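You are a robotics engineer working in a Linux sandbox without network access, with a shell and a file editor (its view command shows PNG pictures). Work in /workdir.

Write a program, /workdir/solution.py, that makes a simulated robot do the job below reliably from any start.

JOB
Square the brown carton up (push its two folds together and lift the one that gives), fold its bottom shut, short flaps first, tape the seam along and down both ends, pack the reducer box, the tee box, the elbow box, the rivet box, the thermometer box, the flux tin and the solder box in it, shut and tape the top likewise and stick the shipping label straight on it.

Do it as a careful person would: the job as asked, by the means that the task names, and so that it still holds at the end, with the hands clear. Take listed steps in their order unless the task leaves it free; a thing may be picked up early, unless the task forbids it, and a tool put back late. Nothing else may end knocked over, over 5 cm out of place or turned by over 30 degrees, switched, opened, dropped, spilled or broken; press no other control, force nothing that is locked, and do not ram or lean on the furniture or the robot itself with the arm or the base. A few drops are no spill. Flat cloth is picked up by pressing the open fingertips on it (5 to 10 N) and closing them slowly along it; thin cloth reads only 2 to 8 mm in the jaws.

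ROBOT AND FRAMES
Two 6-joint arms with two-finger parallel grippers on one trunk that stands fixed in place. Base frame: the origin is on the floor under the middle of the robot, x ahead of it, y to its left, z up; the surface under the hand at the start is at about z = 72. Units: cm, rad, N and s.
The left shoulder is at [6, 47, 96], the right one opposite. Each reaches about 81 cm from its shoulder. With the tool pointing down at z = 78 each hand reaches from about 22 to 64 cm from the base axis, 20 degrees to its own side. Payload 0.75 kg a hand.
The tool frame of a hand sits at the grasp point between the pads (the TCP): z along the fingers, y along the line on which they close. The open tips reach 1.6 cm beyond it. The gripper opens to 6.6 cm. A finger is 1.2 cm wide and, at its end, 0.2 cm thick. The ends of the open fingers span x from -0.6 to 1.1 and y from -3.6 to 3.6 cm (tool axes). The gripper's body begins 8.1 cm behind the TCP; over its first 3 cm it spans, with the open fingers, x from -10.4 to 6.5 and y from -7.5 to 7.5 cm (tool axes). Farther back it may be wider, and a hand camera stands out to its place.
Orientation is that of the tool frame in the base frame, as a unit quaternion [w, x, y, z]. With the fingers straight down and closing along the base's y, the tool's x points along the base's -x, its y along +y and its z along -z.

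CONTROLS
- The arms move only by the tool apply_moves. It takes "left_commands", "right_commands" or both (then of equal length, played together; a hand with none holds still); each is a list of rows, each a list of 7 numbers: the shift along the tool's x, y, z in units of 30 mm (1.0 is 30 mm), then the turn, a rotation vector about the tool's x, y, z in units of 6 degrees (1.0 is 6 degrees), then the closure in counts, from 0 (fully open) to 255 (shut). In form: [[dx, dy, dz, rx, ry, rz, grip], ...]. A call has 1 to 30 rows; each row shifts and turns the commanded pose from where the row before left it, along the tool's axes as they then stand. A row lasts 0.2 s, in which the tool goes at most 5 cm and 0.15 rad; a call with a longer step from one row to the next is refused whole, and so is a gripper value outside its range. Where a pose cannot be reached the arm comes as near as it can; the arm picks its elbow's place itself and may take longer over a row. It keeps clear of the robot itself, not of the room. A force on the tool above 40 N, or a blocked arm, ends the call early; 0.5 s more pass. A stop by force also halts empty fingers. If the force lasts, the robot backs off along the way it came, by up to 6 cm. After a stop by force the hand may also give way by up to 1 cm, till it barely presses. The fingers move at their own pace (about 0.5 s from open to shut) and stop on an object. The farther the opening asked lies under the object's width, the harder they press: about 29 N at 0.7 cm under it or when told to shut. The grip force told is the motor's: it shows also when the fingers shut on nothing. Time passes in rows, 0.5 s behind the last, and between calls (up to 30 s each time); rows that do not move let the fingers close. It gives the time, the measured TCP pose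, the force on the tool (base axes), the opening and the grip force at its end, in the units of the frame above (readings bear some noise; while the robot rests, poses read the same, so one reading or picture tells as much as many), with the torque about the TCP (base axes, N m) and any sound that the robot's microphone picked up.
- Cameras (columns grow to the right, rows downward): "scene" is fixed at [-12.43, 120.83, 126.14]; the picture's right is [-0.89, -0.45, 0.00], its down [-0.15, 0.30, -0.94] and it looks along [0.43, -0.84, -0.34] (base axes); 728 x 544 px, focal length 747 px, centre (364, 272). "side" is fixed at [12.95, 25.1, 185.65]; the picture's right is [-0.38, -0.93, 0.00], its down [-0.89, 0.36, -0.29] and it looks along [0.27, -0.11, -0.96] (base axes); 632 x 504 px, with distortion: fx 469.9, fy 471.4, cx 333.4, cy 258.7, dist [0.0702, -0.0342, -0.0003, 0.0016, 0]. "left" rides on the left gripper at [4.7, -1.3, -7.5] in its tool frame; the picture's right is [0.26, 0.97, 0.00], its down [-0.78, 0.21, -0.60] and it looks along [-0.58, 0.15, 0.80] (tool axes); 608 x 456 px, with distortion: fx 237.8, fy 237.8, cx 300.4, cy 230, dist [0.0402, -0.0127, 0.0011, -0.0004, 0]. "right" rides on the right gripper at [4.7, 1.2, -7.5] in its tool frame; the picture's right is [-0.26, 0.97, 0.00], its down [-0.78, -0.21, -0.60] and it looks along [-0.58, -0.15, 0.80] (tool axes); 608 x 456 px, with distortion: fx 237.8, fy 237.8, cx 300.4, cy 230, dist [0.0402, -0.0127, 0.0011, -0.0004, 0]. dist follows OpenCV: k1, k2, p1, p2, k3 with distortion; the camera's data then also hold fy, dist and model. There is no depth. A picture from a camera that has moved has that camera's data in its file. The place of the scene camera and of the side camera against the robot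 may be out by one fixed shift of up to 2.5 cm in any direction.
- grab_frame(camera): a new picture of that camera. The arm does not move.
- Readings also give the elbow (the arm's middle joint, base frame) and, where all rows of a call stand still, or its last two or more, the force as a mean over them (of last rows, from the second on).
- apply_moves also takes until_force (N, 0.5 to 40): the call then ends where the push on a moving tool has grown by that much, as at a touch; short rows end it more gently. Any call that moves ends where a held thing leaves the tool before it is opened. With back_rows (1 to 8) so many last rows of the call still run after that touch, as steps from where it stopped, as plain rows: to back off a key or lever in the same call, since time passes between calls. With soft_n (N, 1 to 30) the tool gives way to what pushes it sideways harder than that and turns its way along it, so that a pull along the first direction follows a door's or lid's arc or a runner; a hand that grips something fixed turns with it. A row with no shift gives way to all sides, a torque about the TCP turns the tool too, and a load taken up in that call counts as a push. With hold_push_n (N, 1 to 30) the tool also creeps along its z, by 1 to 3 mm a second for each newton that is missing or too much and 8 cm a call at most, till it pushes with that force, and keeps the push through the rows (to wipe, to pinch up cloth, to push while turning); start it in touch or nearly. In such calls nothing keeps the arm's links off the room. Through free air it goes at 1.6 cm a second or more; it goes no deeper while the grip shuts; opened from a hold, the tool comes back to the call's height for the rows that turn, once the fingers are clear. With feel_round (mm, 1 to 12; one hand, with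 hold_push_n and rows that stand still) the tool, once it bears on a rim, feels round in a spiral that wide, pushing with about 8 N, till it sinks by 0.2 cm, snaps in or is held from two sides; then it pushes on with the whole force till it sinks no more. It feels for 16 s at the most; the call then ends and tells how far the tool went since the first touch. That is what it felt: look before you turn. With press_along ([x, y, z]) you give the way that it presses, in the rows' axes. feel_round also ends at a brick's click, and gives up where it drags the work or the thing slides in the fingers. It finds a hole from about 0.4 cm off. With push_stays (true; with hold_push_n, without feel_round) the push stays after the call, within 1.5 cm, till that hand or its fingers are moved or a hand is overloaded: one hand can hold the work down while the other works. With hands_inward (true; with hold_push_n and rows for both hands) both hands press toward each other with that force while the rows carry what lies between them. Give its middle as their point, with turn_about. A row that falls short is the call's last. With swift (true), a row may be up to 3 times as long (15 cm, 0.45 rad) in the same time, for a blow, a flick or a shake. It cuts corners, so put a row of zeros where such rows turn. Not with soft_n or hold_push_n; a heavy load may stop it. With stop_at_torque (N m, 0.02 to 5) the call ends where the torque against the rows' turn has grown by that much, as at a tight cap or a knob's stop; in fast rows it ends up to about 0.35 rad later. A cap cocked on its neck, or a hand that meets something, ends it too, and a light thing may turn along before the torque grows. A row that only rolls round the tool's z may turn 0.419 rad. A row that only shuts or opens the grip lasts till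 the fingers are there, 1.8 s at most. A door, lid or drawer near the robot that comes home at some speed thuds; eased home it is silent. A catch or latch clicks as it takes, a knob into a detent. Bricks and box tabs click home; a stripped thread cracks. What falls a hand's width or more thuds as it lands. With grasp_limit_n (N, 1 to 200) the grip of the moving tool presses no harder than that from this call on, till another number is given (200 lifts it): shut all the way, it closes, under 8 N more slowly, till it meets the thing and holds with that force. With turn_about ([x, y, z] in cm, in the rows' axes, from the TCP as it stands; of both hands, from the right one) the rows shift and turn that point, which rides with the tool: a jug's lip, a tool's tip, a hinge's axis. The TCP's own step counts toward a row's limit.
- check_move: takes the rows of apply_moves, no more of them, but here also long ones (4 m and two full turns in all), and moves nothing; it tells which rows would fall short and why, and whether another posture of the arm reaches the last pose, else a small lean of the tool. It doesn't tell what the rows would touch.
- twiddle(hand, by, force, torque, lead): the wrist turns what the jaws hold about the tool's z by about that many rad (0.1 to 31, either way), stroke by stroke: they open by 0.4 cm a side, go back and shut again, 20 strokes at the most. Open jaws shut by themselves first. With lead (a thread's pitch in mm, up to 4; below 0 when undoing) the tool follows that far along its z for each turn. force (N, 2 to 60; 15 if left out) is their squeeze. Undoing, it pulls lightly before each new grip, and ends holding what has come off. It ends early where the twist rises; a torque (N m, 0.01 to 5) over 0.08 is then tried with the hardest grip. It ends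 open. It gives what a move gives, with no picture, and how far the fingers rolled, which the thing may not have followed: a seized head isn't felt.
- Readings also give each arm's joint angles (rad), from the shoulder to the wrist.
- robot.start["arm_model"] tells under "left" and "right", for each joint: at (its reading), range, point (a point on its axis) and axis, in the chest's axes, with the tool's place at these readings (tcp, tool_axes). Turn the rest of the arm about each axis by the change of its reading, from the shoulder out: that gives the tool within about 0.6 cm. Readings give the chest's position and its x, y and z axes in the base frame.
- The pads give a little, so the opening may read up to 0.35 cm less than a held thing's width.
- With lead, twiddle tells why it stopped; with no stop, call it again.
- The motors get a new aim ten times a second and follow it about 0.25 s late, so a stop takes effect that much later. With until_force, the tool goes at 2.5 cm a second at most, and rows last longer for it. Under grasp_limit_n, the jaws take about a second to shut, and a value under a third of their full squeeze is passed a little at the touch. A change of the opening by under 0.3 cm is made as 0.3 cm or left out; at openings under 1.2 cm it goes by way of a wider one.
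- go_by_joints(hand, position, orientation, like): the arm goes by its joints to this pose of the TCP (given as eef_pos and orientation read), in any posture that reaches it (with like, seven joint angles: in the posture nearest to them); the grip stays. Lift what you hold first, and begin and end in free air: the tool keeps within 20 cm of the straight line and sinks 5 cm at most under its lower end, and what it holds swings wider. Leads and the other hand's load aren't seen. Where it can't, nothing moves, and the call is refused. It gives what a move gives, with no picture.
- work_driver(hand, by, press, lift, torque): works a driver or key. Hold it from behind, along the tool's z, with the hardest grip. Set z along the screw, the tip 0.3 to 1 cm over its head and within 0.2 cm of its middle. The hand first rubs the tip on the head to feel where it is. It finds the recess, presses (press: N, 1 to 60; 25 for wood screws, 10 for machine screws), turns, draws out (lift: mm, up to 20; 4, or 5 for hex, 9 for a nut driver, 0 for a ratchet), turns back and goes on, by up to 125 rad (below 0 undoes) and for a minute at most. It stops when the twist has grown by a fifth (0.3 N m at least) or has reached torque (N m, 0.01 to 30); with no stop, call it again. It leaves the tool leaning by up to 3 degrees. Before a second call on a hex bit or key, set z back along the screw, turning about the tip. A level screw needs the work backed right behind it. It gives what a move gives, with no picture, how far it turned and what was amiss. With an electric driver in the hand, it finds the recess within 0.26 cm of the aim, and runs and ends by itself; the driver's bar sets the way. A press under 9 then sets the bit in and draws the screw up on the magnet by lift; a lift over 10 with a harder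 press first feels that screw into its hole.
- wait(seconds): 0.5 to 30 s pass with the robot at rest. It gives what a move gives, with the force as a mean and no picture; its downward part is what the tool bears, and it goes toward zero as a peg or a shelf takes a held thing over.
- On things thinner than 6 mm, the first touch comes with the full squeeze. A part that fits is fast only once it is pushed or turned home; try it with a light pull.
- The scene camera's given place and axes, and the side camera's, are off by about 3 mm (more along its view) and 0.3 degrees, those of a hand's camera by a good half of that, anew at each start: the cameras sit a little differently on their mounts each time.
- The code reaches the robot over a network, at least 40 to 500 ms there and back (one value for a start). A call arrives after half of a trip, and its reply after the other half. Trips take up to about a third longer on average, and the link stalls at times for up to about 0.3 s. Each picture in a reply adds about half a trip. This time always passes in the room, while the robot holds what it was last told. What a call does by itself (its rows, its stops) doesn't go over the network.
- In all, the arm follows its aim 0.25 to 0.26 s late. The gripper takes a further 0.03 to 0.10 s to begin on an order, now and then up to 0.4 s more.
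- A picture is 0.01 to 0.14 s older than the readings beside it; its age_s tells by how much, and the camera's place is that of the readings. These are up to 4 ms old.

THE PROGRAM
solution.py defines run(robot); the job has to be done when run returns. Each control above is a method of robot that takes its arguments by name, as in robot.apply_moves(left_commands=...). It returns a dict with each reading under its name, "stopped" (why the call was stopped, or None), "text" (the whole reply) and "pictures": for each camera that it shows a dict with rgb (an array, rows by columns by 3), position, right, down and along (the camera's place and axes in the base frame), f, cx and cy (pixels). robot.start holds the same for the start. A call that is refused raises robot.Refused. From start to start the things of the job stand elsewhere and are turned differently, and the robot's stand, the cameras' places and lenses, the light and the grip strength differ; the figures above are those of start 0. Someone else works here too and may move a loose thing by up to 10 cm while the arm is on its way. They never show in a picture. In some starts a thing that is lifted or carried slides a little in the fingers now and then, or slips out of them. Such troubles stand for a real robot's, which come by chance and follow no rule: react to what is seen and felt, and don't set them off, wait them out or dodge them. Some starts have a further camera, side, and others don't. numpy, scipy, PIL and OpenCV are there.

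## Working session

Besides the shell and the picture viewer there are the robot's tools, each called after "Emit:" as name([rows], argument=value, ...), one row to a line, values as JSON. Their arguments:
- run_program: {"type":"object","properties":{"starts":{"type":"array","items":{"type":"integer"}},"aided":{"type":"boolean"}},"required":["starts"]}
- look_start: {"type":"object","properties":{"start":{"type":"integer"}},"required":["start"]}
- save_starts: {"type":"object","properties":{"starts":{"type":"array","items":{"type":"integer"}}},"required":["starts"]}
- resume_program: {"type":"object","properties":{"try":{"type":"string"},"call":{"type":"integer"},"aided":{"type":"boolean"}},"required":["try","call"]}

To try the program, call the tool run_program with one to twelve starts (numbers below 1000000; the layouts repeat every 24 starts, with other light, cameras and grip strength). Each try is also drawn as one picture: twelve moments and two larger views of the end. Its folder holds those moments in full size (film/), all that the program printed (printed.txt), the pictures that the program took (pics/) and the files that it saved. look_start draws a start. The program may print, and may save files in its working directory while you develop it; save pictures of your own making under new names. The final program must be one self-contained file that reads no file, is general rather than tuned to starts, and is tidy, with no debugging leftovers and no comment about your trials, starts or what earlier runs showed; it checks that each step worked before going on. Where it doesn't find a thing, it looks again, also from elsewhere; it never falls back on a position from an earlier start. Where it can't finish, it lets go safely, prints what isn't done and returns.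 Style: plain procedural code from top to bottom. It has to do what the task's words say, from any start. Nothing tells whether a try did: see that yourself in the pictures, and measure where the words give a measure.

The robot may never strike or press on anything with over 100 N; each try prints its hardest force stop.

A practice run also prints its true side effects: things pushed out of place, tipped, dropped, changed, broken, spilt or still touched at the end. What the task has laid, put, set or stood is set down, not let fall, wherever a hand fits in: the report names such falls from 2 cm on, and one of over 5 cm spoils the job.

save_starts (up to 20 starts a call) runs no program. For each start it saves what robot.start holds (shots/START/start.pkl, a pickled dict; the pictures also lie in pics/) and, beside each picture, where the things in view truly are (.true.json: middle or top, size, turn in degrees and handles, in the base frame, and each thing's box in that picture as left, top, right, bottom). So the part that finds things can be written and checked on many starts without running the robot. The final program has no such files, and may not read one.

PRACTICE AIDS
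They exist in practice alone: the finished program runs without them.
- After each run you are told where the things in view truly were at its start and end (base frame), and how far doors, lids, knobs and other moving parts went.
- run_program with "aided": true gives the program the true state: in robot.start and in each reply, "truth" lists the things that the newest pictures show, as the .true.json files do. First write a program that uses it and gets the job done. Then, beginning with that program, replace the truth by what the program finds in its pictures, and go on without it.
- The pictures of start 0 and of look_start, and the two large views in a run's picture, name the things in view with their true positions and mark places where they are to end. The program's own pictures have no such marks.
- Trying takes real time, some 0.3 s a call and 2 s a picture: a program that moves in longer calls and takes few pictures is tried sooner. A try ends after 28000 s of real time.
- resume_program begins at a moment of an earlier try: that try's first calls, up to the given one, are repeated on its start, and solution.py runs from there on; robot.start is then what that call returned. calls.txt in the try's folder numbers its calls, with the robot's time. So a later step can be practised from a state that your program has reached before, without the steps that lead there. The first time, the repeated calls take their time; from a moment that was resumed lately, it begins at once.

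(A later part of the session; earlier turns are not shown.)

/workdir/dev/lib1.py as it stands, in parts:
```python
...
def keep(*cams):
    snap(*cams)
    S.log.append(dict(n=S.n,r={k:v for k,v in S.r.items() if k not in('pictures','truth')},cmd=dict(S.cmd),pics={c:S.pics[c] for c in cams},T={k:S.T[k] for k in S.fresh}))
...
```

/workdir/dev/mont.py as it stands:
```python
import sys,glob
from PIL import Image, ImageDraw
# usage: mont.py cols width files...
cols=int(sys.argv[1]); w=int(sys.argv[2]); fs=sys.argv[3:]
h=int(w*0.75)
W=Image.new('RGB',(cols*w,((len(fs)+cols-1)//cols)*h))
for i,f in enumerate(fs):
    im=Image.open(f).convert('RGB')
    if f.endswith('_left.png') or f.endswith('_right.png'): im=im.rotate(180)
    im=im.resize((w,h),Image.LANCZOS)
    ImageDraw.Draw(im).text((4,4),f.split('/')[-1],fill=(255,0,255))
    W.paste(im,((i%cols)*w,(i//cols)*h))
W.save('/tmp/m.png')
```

View /tmp/m.png

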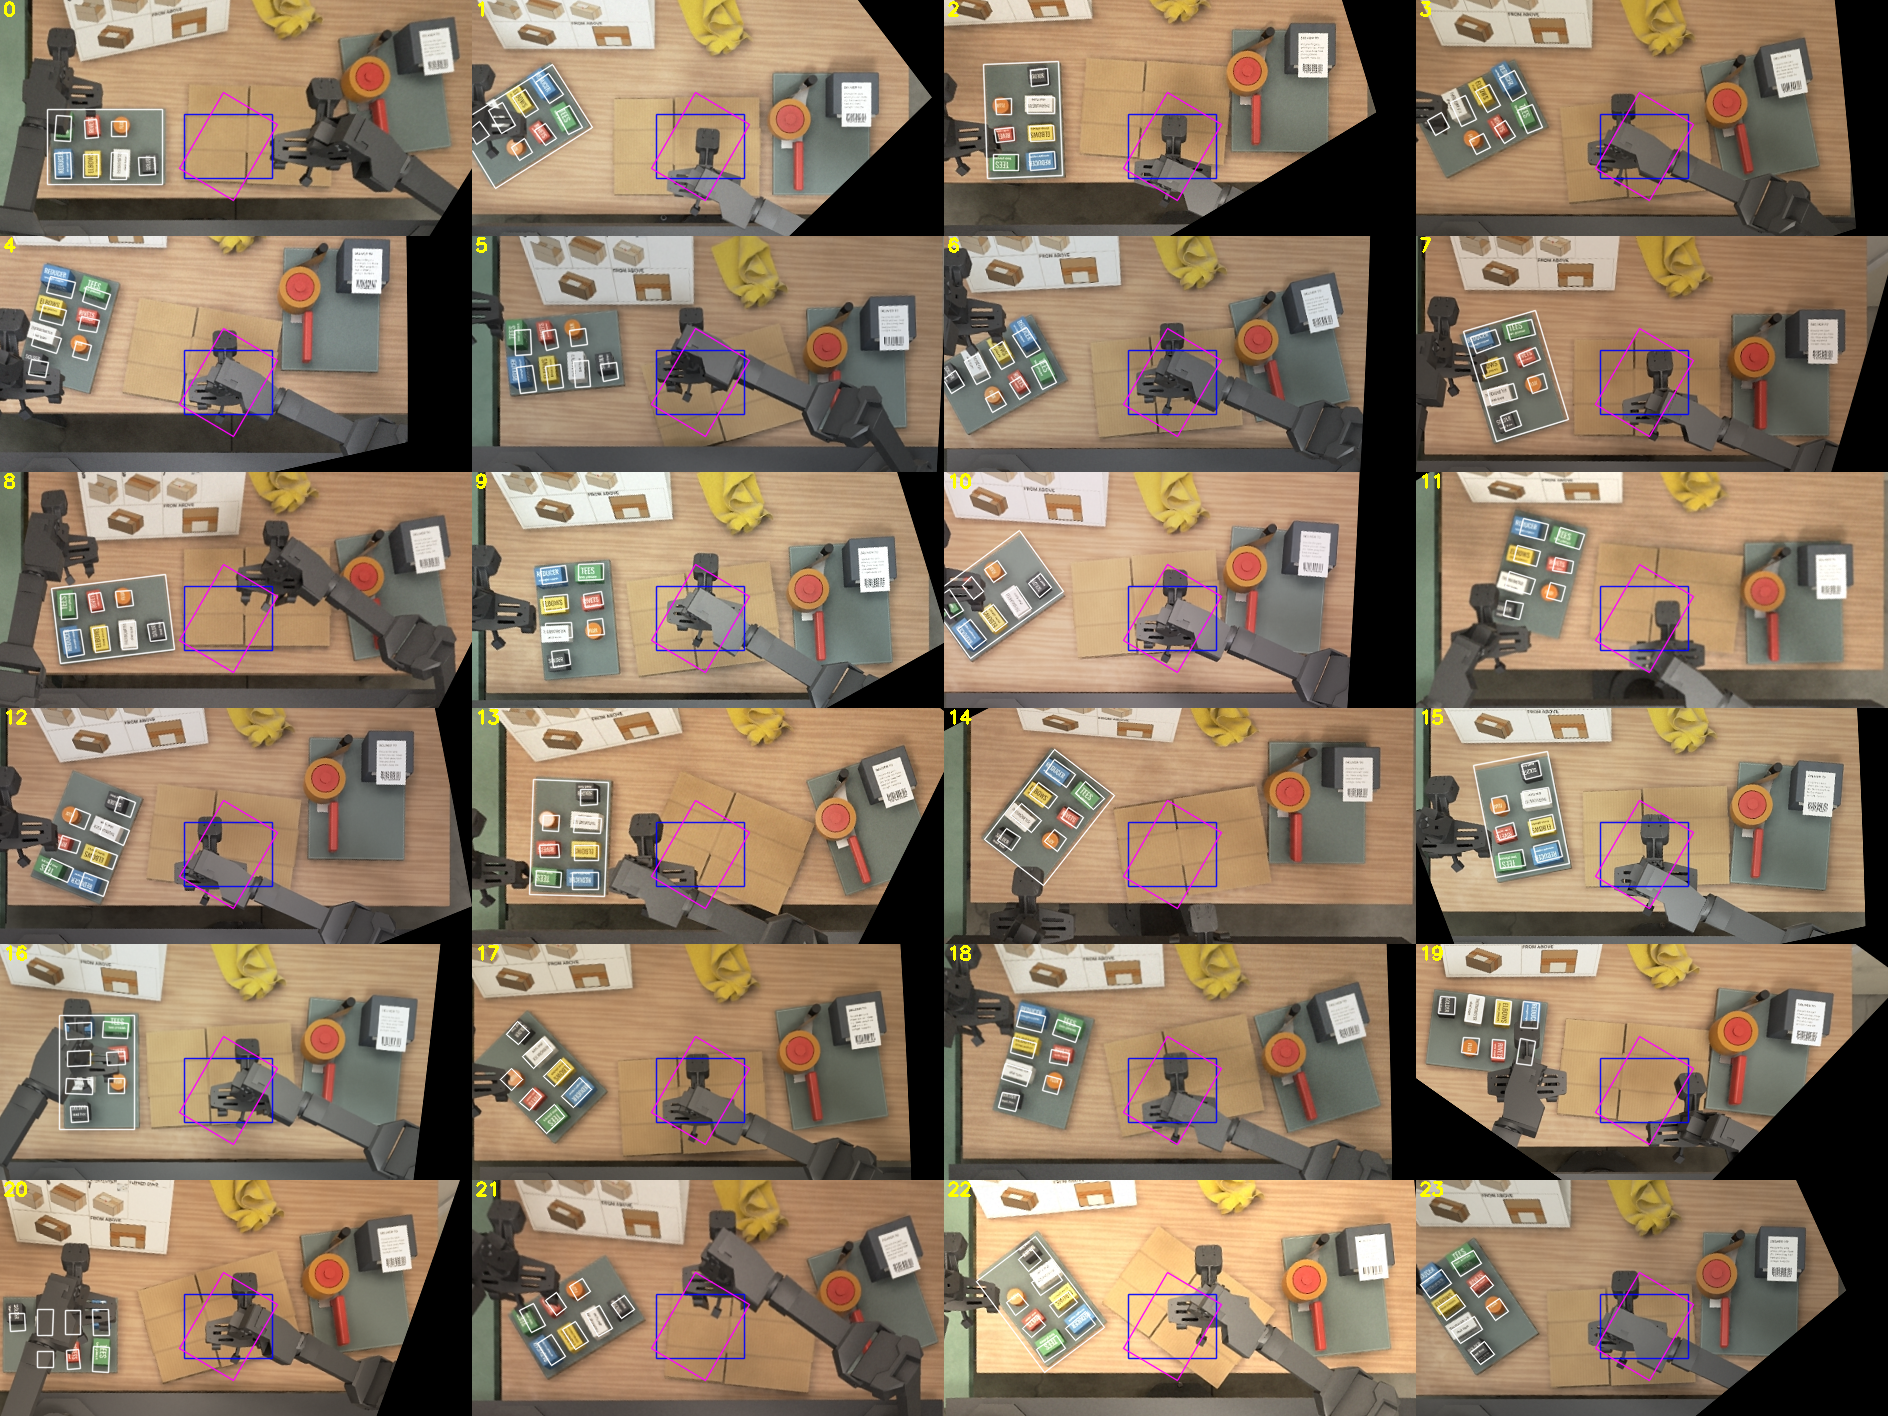

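```bash
cd /workdir; cat dev/e7.py; ls runs | head -80 | tr '\n' ' '; ls runs/017_start8; for r in 015 017 024; do echo "## $r"; sed -E 's/ q\[[^]]*\]//g; s/\. / /g; s/\.\]/]/g' runs/${r}_start8/log.txt | cut -c1-200 | tail -42; done
```

```text
def gun():
    t=S.T['red tape gun']; return A(*t['centre']),rot('z',t['yaw'])
def gstate():
    t=S.T['red tape gun']; p,R=meas('right'); note('   gun',{k:v for k,v in t.items() if k in('centre','yaw','tilt','handles','foot_top_z')},'in hand',(R.T@(A(*t['centre'])-p)).round(1),(R.T@(A(*t['handles'][0])-p)).round(1),[k for k in S.fresh if 'tape' in k])
def run(robot):
    init(robot,8); go('above',joint=True,free=True,right=(A(42,-35,95),hand(10,10),0)); snap('right')
    G,U=gun()
    go('above',joint=True,free=True,right=(G+U@GRIPAT+10*Z,U@DOWN,gcount(5.5)),left=at(A(44,10,80),hand(-45,20),255))
    go('low',free=True,right=(G+U@GRIPAT+6*Z,U@DOWN)); snap('right'); G,U=gun()
    go('low',free=True,right=(G+U@GRIPAT+5*Z,U@DOWN)); settle('right'); snap('right'); G,U=gun()
    go('down',step=1.5,right=(G+U@GRIPAT,U@DOWN),left=at(A(44,10,72.9),hand(-45,20),255,-10*Z))
    go('shut',hold=3,right=(None,None,255)); snap('right'); gstate()
    go('lift',step=1,right=(G+U@GRIPAT+12*Z,U@DOWN)); snap('right'); gstate()
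    ck('lifted')
    az=120; X=rot('z',az)@A(1,0,0); P0=A(52,-19,73.3+1.15)
    path=[gunhand(P0+12*Z,az,60),gunhand(P0,az,60),gunhand(P0+16*X,az,60)]
    b=branches('right',path); note(b[0][0],b[0][1][0],b[1][0])
    go('up',right=(A(36,-36,106),U@DOWN))
    go('turn',joint={'right':b[0][1][0]},right=path[0]); snap('right','scene'); gstate()
    go('low',free=True,right=gunhand(P0+2*Z,az,60)); snap('right'); gstate()
    ck('over')
    go('touch',step=0.5,right=gunhand(P0,az,60)+(None,-5*Z)); snap('right'); gstate()
    for d in (4,10,16):
        go('draw',step=0.7,right=gunhand(P0+d*X,az,60)+(None,-5*Z)); snap('right'); gstate()
    ck('drawn')
    snap('side')
    for h,b in ((3,60),(6,60),(6,100)):
        go('rise',step=0.7,right=gunhand(P0+16*X+h*Z,az,b)); snap('right'); gstate()
    snap('side','scene')
003_start0 004_start0 006_start0 007_start7 008_start11 008_start8 009_start8 010_start1 010_start8 011_start8 012_start8 013_start8 014_start8 015_start8 016_start8 017_start8 018_start8 019_start8 020_start8 021_start8 022_start8 023_start8 024_start8 025_start8 026_start8 027_start8 028_start8 029_start8 030_start8 031_start8 032_start8 033_start8 034_start8 035_start8 036_start8 037_start8 038_start8 039_start8 040_start8 041_start8 042_start8 043_start8 044_start8 045_start8 046_start8 047_start8 048_start8 049_start8 050_start8 051_start8 052_start8 053_start8 054_start8 055_start8 056_start8 057_start8 058_start8 059_start8 060_start8 061_start8 062_start8 063_start8 064_start1 064_start11 064_start14 064_start17 064_start22 064_start3 064_start5 064_start8 calls.txt
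ck_folded.pkl
ck_pressed.pkl
film
film.png
keep.pkl
log.txt
pics
printed.txt
rec.pkl
solution.py
## 015
[2 4] above l p[45.2 9.9 84.6] d[0 0 0] a1 F[-5 5 0] o0.0 r p[45 -21.4 84.7] d[-0.2 0.1 0.1] a1 F[7 5 -2] o0.0
[3 5] low l p[45.4 10 76.3] d[0.2 0.1 0.2] a1 F[2 -1 2] o0.0 r p[45.3 -21.4 76.4] d[0.2 0.1 0.4] a1 F[1 1 1] o0.0
[4 9] drag l p[38.6 10.2 78.1] d[-0.1 0.4 -0.5] a1 F[-2 0 -4] o0.0 r p[38.5 -21.4 78.4] d[-0.1 0.1 -0.2] a0 F[2 2 -4] o0.0
   truth  brown carton:[39.9, 3.0, 72.2] y-90.0 t0 [24.0, 10.1, 0.4] left wall=2 back wall=178 left b=0 back b=0 front b=0 left t=0
CHECKPOINT dragged call 5
[6 12] above l p[40.7 17.3 78.9] d[0.3 0.4 -0.3] a1 F[6 -4 -3] o0.0 r p[38.2 -27.4 81.3] d[-0.2 0.2 -0.2] a0 F[5 3 -3] o2.5
[7 14] low l p[40.6 17.2 75.4] d[0.2 0.3 0.2] a0 F[-3 1 2] o0.0 r p[38.2 -27.3 75.5] d[-0.2 0.2 0 ] a0 F[0 1 2] o2.5
[8 15] settle l p[40.5 16.8 75.4] d[0.1 -0.1 0.2] a1 F[-4 4 2] o0.0 r p[38.7 -27.2 75.6] d[0.3 0.3 0.1] a1 F[-3 -2 2] o2.5
[9 16] settle l p[40.4 16.8 75.4] d[0 -0.1 0.2] a0 F[-4 4 2] o0.0 r p[38.1 -27.5 75.4] d[-0.3 -0 -0.1] a1 F[1 1 2] o2.5
   CLEAR left -0.0 solder box row 2
[10 18] down l p[40.6 16.8 74 ] d[0.2 -0 0.5] a0 F[-11 9 16] o0.0 r p[38.3 -27.4 74.2] d[-0.1 0.1 0.1] a0 F[-3 -2 3] o2.5
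   CLEAR left -0.1 solder box row 0
[11 19] in l p[40.8 16.6 74 ] d[0.4 0.5 0.3] a1 F[-12 12 17] o0.0 r p[38.6 -26.9 74.3] d[0.2 0.1 0.2] a1 F[-4 -2 2] o2.5
   CLEAR left -0.0 solder box row 0
[12 21] th2 l p[40.8 15.9 74.1] d[0.4 -0.3 0.4] a1 F[-2 10 6] o0.0 r p[38.5 -26.1 74.4] d[0.1 0.9 0.3] a1 F[-0 -7 2] o2.5
   CLEAR left -0.0 solder box row 0
[13 22] th2 l p[40.8 15.8 74 ] d[0.4 -0.3 0.3] a1 F[-3 22 6] o0.0 r p[38.5 -26.2 74.3] d[0.1 0.8 0.2] a1 F[-4 -19 2] o2.5
   truth  brown carton:[40.1, 3.3, 72.2] y-91.0 t0 [24.0, 10.1, 0.4] left wall=2 red tape gun:[45.2, -35.0, 76.1] y10.0 t0 [30.7, 12.5, 5.8] back wall=178 left t=0 left b=0 back b=0
   CLEAR left 0.0 solder box row 0
[15 24] th6 l p[40.8 15.8 74 ] d[0.4 -0.3 0.3] a2 F[-0 22 4] o0.0 r p[38.2 -26.1 75.2] d[-0.2 0.8 -0.1] a2 F[4 -16 -6] o2.5
   truth  brown carton:[40.0, 3.2, 72.2] y-91.0 t0 [24.0, 10.1, 0.4] left wall=5 red tape gun:[45.2, -35.0, 76.1] y10.0 t0 [30.7, 12.5, 5.8] back wall=175 left t=0 left b=0 back b=0
   CLEAR left 0.1 solder box row 0
[17 26] th12 l p[40.7 15.7 74 ] d[0.3 -0.1 0.2] a1 F[-3 21 7] o0.0 r p[37.9 -26.1 76.9] d[-0.5 0.8 -0.1] a2 F[1 -14 -5] o2.5
   truth  brown carton:[39.8, 3.0, 72.2] y-91.0 t0 [24.0, 10.1, 0.4] left wall=10 right b=-0 left t=0 back wall=170 red tape gun:[45.2, -35.0, 76.1] y10.0 t0 [30.7, 12.5, 5.8] left b=0
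[19 29] th20 l p[40.7 15 73.9] d[0.3 -0.2 0.2] a1 F[-4 14 5] o0.0 r p[38.1 -26.1 79.2] d[-0.3 0.7 -0.1] a1 F[-0 -9 -4] o2.5
   truth  brown carton:[39.9, 2.4, 72.2] y-91.0 t0 [24.0, 10.1, 0.4] left wall=18 right b=-0 left t=0 back wall=162 left b=0 red tape gun:[45.2, -35.0, 76.1] y10.0 t0 [30.7, 12.5, 5.8]
[21 32] th35 l p[40.7 13.2 74 ] d[0.3 -0.1 0.3] a0 F[-5 9 6] o0.0 r p[38.1 -26.6 82.9] d[-0.3 0.3 -0.2] a1 F[4 -2 -3] o2.5
   truth  brown carton:[39.9, 0.6, 72.5] y-91.0 t1 [24.0, 10.1, 0.4] left wall=29 left t=0 right b=-0 left b=0 back wall=151 red tape gun:[45.2, -35.0, 76.1] y10.0 t0 [30.7, 12.5, 5.8]
   CLEAR left 0.2 solder box row 4
[23 34] th50 l p[40.9 10.9 74 ] d[0.5 0.1 0.1] a1 F[-4 8 8] o0.0 r p[38.1 -26.6 86 ] d[-0.3 0.1 -0.2] a1 F[4 -1 -2] o2.5
   truth  brown carton:[40.1, -1.9, 72.5] y-91.0 t1 [24.0, 10.1, 0.4] left wall=44 left t=0 left b=0 right b=-0 back wall=136 back b=0
[25 37] th65 l p[40.8 9.7 74.1] d[0.4 0.2 -0 ] a0 F[1 3 4] o0.0 r p[38.4 -24.6 88.4] d[-0 0.1 -0 ] a1 F[-0 -2 -3] o2.5
   truth  brown carton:[40.0, -3.4, 72.5] y-91.0 t1 [24.0, 10.1, 0.4] left wall=61 right wall=61 left t=0 left b=0 right b=-0 back wall=119
   CLEAR left 0.2 solder box row 3
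[27 40] th80 l p[40.7 9.7 74.1] d[0.3 0.2 -0.1] a0 F[1 1 1] o0.0 r p[38.6 -20.5 90 ] d[0.2 0.1 0.4] a1 F[-4 -5 5] o2.5
   truth  brown carton:[39.9, -3.4, 72.5] y-90.0 t1 [24.0, 10.1, 0.4] left wall=78 right wall=78 left t=0 left b=0 right b=-0 back wall=102
   CLEAR left 0.2 solder box row 2
[29 43] th90 l p[40.7 9.8 74 ] d[0.3 0.3 -0.2] a1 F[1 2 3] o0.0 r p[38.6 -17.5 90.3] d[0.2 0.2 0.6] a1 F[-4 -4 7] o2.5
   truth  brown carton:[39.9, -3.4, 72.5] y-90.0 t2 [24.0, 10.1, 0.4] left wall=89 right wall=89 left t=0 left b=0 right b=-0 back wall=91
CHECKPOINT square call 30
## 017
[31 45] press r p[38.6 -17 90.5] d[0.1 0.1 0.4] a1 F[-4 -4 13] o2.5
   truth  brown carton:[39.9, -3.4, 72.5] y-90.0 t2 [24.0, 10.1, 0.4] left wall=90 right wall=90 left t=0 left b=0 right b=-0 back wall=90 right t=0
   CLEAR left 0.2 solder box row 2
[33 49] leave l p[40.2 11.6 83.7] d[-0.2 0.1 -0.5] a1 F[5 -4 -4] o0.0
   truth  brown carton:[39.9, -3.4, 72.2] y-90.0 t0 [24.0, 10.1, 0.4] left wall=89 left b=0 right wall=89 left t=0 right b=-0 back wall=91 right t=0
CHECKPOINT pressed call 34
[35 55] above l p[29 12.3 83.4] d[0.4 0.2 -0.1] a1 F[1 -1 2] o0.0
[36 58] fold30 l p[29.7 7.6 83 ] d[0.2 0.2 -0.5] a1 F[-4 8 3] o0.0
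   truth  brown carton:[39.9, -3.4, 72.2] y-90.0 t0 [24.0, 10.1, 0.4] left b=26 right wall=89 left wall=89 right b=-0 back b=0 back wall=91 right t=0
[38 60] back l p[29 10.6 82.9] d[0.1 0.2 -0.6] a1 F[2 -2 -6] o0.0
   truth  brown carton:[40.0, -3.4, 72.2] y-90.0 t0 [24.0, 10.1, 0.4] left b=10 right wall=89 left wall=89 right b=-0 back wall=91 right t=0 back b=0
[40 64] fold60 l p[31.5 5.4 82.9] d[0 0.3 -0.6] a1 F[-4 7 4] o0.0
   truth  brown carton:[40.4, -3.3, 72.2] y-91.0 t0 [24.0, 10.1, 0.4] left b=51 right wall=88 left wall=88 back b=0 right b=-0 back wall=92 front b=0
[42 68] back l p[29 10.6 82.8] d[0.1 0.1 -0.7] a1 F[2 -2 -6] o0.0
   truth  brown carton:[40.4, -3.3, 72.2] y-91.0 t0 [24.0, 10.1, 0.4] left b=24 right wall=88 right b=-0 left wall=88 back wall=92 right t=0 back b=0
[44 73] fold90 l p[34.5 4.6 82.9] d[0.2 0.5 -0.6] a1 F[-6 10 3] o0.0
   truth  brown carton:[42.4, -3.7, 72.2] y-98.0 t0 [24.0, 10.1, 0.4] left b=60 right wall=87 left wall=87 back b=0 right b=-0 front b=0 back wall=93
[46 78] back l p[29.1 10.8 82.9] d[0.2 0.3 -0.6] a1 F[2 -2 -5] o0.0
   truth  brown carton:[42.3, -3.7, 72.2] y-98.0 t0 [24.0, 10.1, 0.4] left b=29 right wall=88 right b=-0 back wall=92 right t=0 left wall=88 back b=0
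[48 83] fold110 l p[36.5 4.7 83.3] d[0.3 0.3 -0.2] a1 F[-2 4 3] o0.0
   truth  brown carton:[45.5, -2.0, 72.3] y-109.0 t2 [24.0, 10.1, 0.4] left b=34 back b=0 right wall=81 front b=-4 right b=-0 left wall=81 back wall=99
[50 88] back l p[29.1 10.7 83 ] d[0.1 0.2 -0.5] a1 F[2 -2 -5] o0.0
   truth  brown carton:[45.5, -2.0, 72.3] y-109.0 t2 [24.0, 10.1, 0.4] right wall=81 right b=-0 left b=34 back wall=99 right t=0 back b=0 front b=-4
[52 94] fold130 l p[37.9 5.5 83.1] d[-0 0.1 -0.4] a1 F[-2 3 3] o0.0
   truth  brown carton:[46.2, -1.5, 72.3] y-111.0 t2 [24.0, 10.1, 0.4] left b=34 back b=0 right wall=81 front b=-4 right b=-0 left wall=81 back wall=99
[54 99] back l p[29.2 10.7 83 ] d[0.2 0.3 -0.5] a1 F[2 -2 -4] o0.0
   truth  brown carton:[46.2, -1.5, 72.3] y-111.0 t2 [24.0, 10.1, 0.4] right wall=81 right b=-0 left b=34 right t=0 back wall=99 back b=0 front b=-4
CHECKPOINT folded call 55
[56 102] release r p[38.3 -20.4 92.4] d[-0.2 -0.3 -0.1] a1 F[5 3 -3] o2.5
   truth  brown carton:[46.2, -1.5, 72.3] y-111.0 t2 [24.0, 10.1, 0.4] left b=34 right wall=81 back b=0 right b=-0 front b=-4 right t=0 back wall=99
## 024
[43 69] off r p[39.4 -5.9 93.3] d[-0.7 -0.1 -1.2] a2 F[-5 -6 -0] o4.0
   truth  brown carton:[41.2, -3.8, 72.4] y-93.0 t2 [24.0, 10.1, 0.4] left b=31 back wall=101 back b=0 left wall=79 back t=0 front b=-4 right wall=79
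[45 73] press r p[40.5 -3.8 91.4] d[-0.4 0.5 0.1] a1 F[-3 -7 18] o4.0
   truth  brown carton:[42.5, -4.0, 72.2] y-89.0 t0 [24.0, 10.1, 0.4] back wall=90 left b=38 back b=0 left wall=90 back t=0 front b=0 right wall=90
CHECKPOINT pinned call 46
[47 75] to l p[32.8 4.4 82.7] d[-0 -0.4 0.3] a0 F[-4 6 6] o0.0
[48 78] fold80 l p[35.2 2.7 82.6] d[-0.2 -0.5 0.2] a0 F[-4 5 5] o0.0
   truth  brown carton:[42.5, -4.0, 72.2] y-89.0 t0 [24.0, 10.1, 0.4] left b=78 back wall=90 back b=0 left wall=90 back t=0 front b=0 right wall=90
[50 82] back l p[31.6 7.3 82.1] d[0.2 -0.2 -0.3] a1 F[3 -4 -5] o0.0
   truth  brown carton:[42.5, -4.0, 72.2] y-89.0 t0 [24.0, 10.1, 0.4] back wall=90 left b=40 back b=0 left wall=90 back t=0 front b=0 right wall=90
[52 86] fold100 l p[36.9 2.3 82.5] d[-0.4 -0.7 0.1] a1 F[-4 5 4] o0.0
   truth  brown carton:[42.5, -4.0, 72.2] y-89.0 t0 [24.0, 10.1, 0.4] left b=95 back wall=90 back b=-0 left wall=90 back t=0 front b=0 left t=0
[54 90] back l p[31.6 7.3 82.3] d[0.2 -0.2 -0.1] a0 F[3 -3 -5] o0.0
   truth  brown carton:[42.5, -4.0, 72.2] y-89.0 t0 [24.0, 10.1, 0.4] back wall=90 left b=49 back b=-0 left wall=90 back t=0 front b=0 right wall=90
[56 94] fold125 l p[38.2 2.2 82.4] d[-1.4 -1.5 -0 ] a2 F[-8 5 2] o0.0
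   truth  brown carton:[42.6, -4.0, 72.2] y-89.0 t0 [24.0, 10.1, 0.4] left b=107 back wall=90 back b=-3 left wall=90 back t=0 front b=0
[58 99] back l p[31.7 6.9 82.2] d[0.2 -0.2 -0.2] a0 F[2 -3 -6] o0.0
   truth  brown carton:[42.6, -4.0, 72.2] y-89.0 t0 [24.0, 10.1, 0.4] back wall=90 left b=57 back b=-1 left wall=90 back t=0 front b=0 right wall=90
CHECKPOINT folded call 59
   truth  brown carton:[42.6, -4.0, 72.2] y-89.0 t0 [24.0, 10.1, 0.4] back wall=89 left b=57 back b=-1 left wall=91 back t=0 front b=0 right wall=91
[62 122] out l p[30.7 6 82.5] d[0 0 0] a0 F[0 -1 -4] o0.0 SHORT n: row 2 (row 2: the arm would meet the robot's body; short by 0.8 cm and 0.07 rad)
   truth  brown carton:[42.6, -4.0, 72.2] y-89.0 t0 [24.0, 10.1, 0.4] back wall=89 left b=57 back b=-1 back t=0 left wall=91 front b=0 right wall=91
   limit left [ 1.42  1.22  0.8   1.54 -0.87 -1.2 ]
[64 124] outward l p[30.9 4.6 83 ] d[0 0 0] a0 F[-2 4 3] o0.0 SHORT n: row 2 (row 2: the arm would meet the robot's body; short by 0.8 cm and 0.017 rad)
   truth  brown carton:[42.6, -4.0, 72.2] y-89.0 t0 [24.0, 10.1, 0.4] back wall=89 left b=57 back b=-1 back t=0 left wall=91 front b=0 right wall=91
[66 126] back l p[31 4.6 83 ] d[0 0 0] a0 F[-2 3 2] o0.0 SHORT n: row 1 (row 1: the arm would meet the robot's body; short by 1.2 cm and 0.035 rad)
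   truth  brown carton:[42.6, -4.0, 72.2] y-89.0 t0 [24.0, 10.1, 0.4] back wall=89 left b=57 back b=-1 back t=0 left wall=91 front b=0 right wall=91
[68 128] release r p[39.9 -3.5 92.7] d[-0.6 -0.1 -1.7] a2 F[2 0 -4] o4.0
   truth  brown carton:[42.5, -3.8, 72.2] y-89.0 t0 [24.0, 10.1, 0.4] back wall=93 left b=57 back b=-1 left wall=87 back t=0 front b=-1 right wall=87
```

```bash
cd /workdir; ls runs/059_start8/pics | grep png | tr '\n' ' '; grep -E "gun in hand|TRUE" runs/059_start8/log.txt | head -12; F=$(ls runs/059_start8/pics/*right.png | sed -n '2p;3p;5p'); G=$(ls runs/039_start8/pics/*right.png | sed -n '2p;3p;4p'); python3 dev/mont.py 3 600 $F $G
```

```text
446_right.png 448_right.png 451_right.png 453_right.png 454_left.png 457_left.png 458_right.png 461_left.png 462_right.png 466_right.png 467_side.png 473_scene.png 476_scene.png 478_scene.png 484_right.png 487_right.png 488_side.png 489_scene.png    gun in hand [ 6.1 -1.7 -0.8] [ 9.3 -1.6  0.7] roller [20.2  3.4  0.2]
   gun in hand [ 6.  -2.2 -0.4] [ 9.1 -2.5  1.3] roller [20.   2.9  1.7]
   gun in hand [ 5.8 -2.2 -0.3] [ 8.9 -2.6  1.4] roller [19.8  2.9  1.9]
   gun in hand [ 6.1 -1.7 -0.2] [ 9.2 -1.9  1.6] roller [20.1  3.4  2.3]
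   gun in hand [ 6.1 -1.7 -0.2] [ 9.2 -1.8  1.5] roller [20.1  3.4  2.1]
   gun in hand [ 6.1 -1.6 -0.2] [ 9.2 -1.8  1.5] roller [20.1  3.5  2.1]
   gun in hand [ 6.  -1.5 -0.1] [ 9.2 -1.8  1.6] roller [20.   3.6  2.3]
```

View /tmp/m.png

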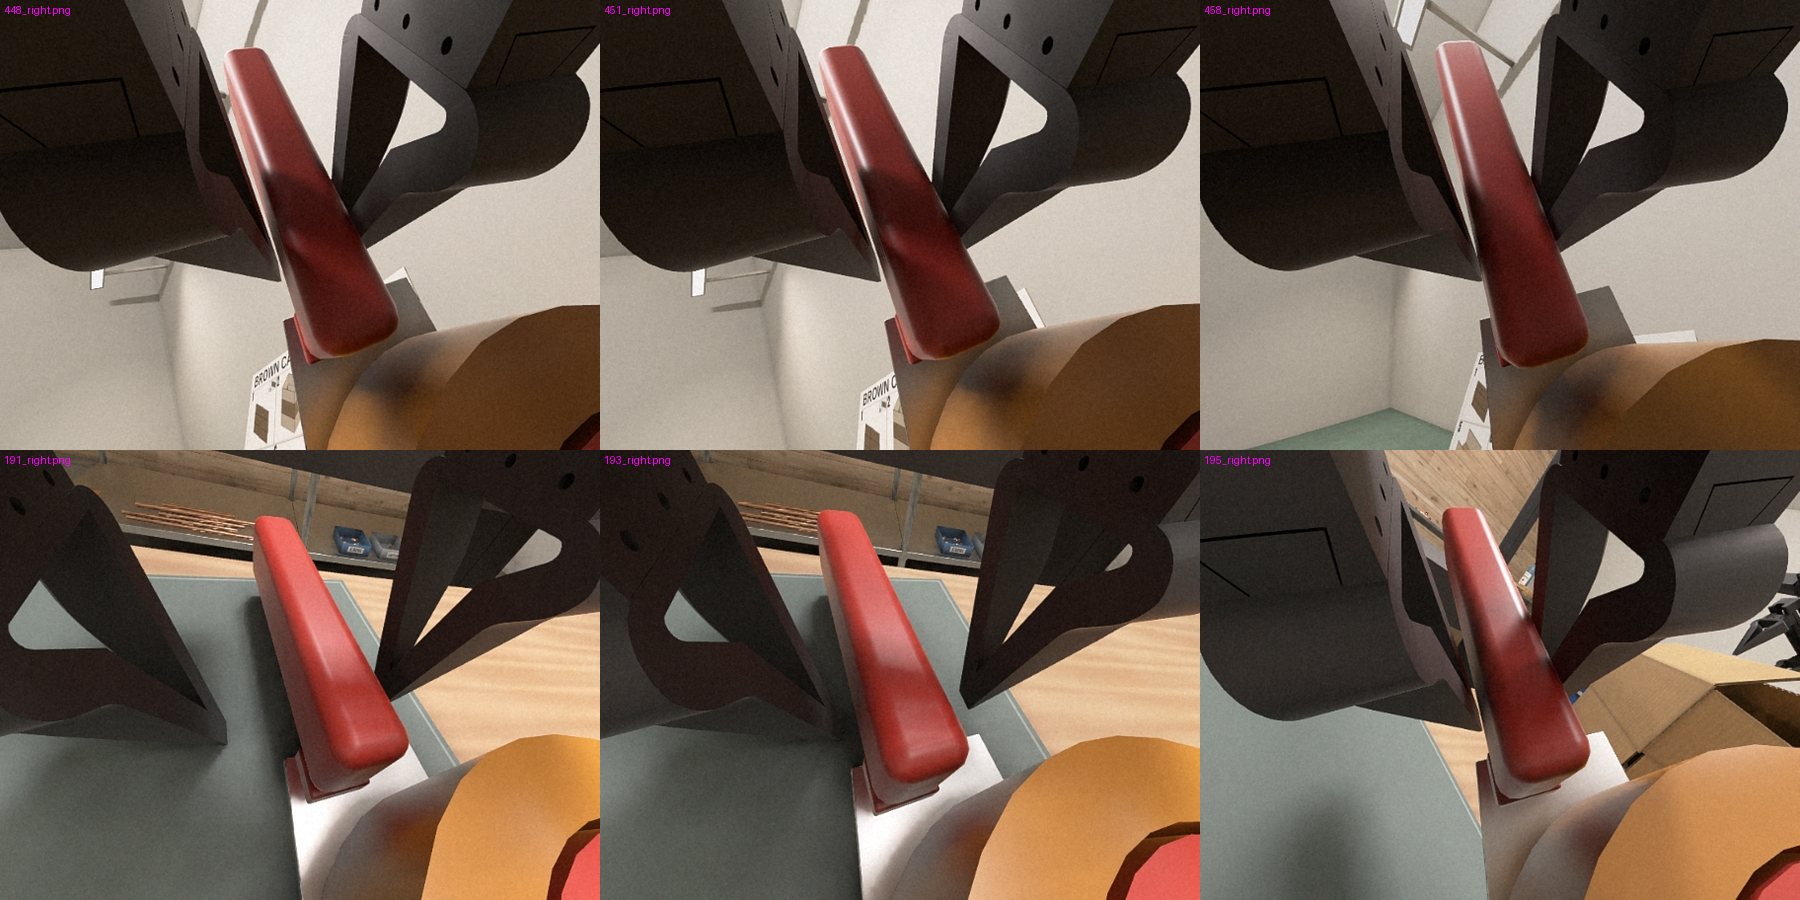

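```bash
cd /workdir; grep -h -m3 -i "short" runs/024_start8/calls.txt | cut -c1-300; head -5 runs/059_start8/calls.txt | cut -c1-200; grep -h "STOP\|SHORT" runs/*/log.txt | sed -E 's/.*(STOP|SHORT)/\1/' | sed -E 's/[0-9.]+/N/g' | sort | uniq -c | sort -rn | head -20; python3 - <<'E'
import pickle,glob
L=pickle.load(open('/workdir/runs/064_start8/survey.pkl','rb')); print({k:(v if k!='truth' else len(v)) for k,v in L[0][2].items()})
K=pickle.load(open('/workdir/runs/017_start8/keep.pkl','rb')) ; print(len(K))
r=pickle.load(open('/workdir/shots/8/start.pkl','rb')); print(r.keys())
E
```

```text
1 0.3 s grab_frame
2 3.6 s apply_moves
3 5.1 s apply_moves
4 9.1 s apply_moves
5 9.5 s grab_frame
     11 STOP row N (left hand): the force on the tool passed its limit at N N (th
      7 STOP row N (right hand): the force on the tool passed its limit at N N (t
      5 SHORT right hand out of reach, approached as far as the arm can: row N (row N: joint N at its end (N is at the shoulder); short by N cm and N rad)
      5 SHORT left hand out of reach, approached as far as the arm can: row N (row N: joint N at its end (N is at the shoulder); short by N cm and N rad)
      4 SHORT n: row N (row N: the arm would meet the robot's body; short by N cm and N rad)
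      2 STOP row N (right hand): the force on the tool changed by as much as was a
      2 STOP row N (right hand): the arm was blocked (hand on something outside);
      2 STOP row N (left hand): the force on the tool passed its limit at N N (t
      2 STOP row N (left hand): the force on the tool changed by as much as was as
      2 SHORT n: row N (row N: the arm can't take that pose from this posture; short by N cm and N rad)
      1 STOP stopped in row N (right hand): the force on the tool changed by as much as was asked; the commanded pose now l
      1 STOP stopped in row N (left hand): the force on the tool changed by as much as was asked; the commanded pose now li
      1 STOP row N (right hand): the force on the tool passed its limit at N N (
      1 STOP row N (left hand): the held thing left the tool; the commanded pose i
      1 STOP row N (left hand): the arm was blocked; the commanded pose is now the
      1 SHORT an: row N (row N: the arm can't take that pose from this posture; short by N cm and N rad)
      1 SHORT an: row N (row N: joint N at its end (N is at the shoulder); short by N cm and N rad)
{'stopped': None, 'text': 'taken', 'taken': '', 'truth': 16}
0
dict_keys(['stopped', 'text', 'clock', 'left_eef_pos', 'left_orientation', 'left_wrist_force', 'left_wrist_torque', 'left_opening', 'left_grasp_force', 'left_joint angles', 'left_elbow', 'right_eef_pos', 'right_orientation', 'right_wrist_force', 'right_wrist_torque', 'right_opening', 'right_grasp_force', 'right_joint angles', 'right_elbow', 'chest position', 'chest axes', 'pictures', 'arm_model'])
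```

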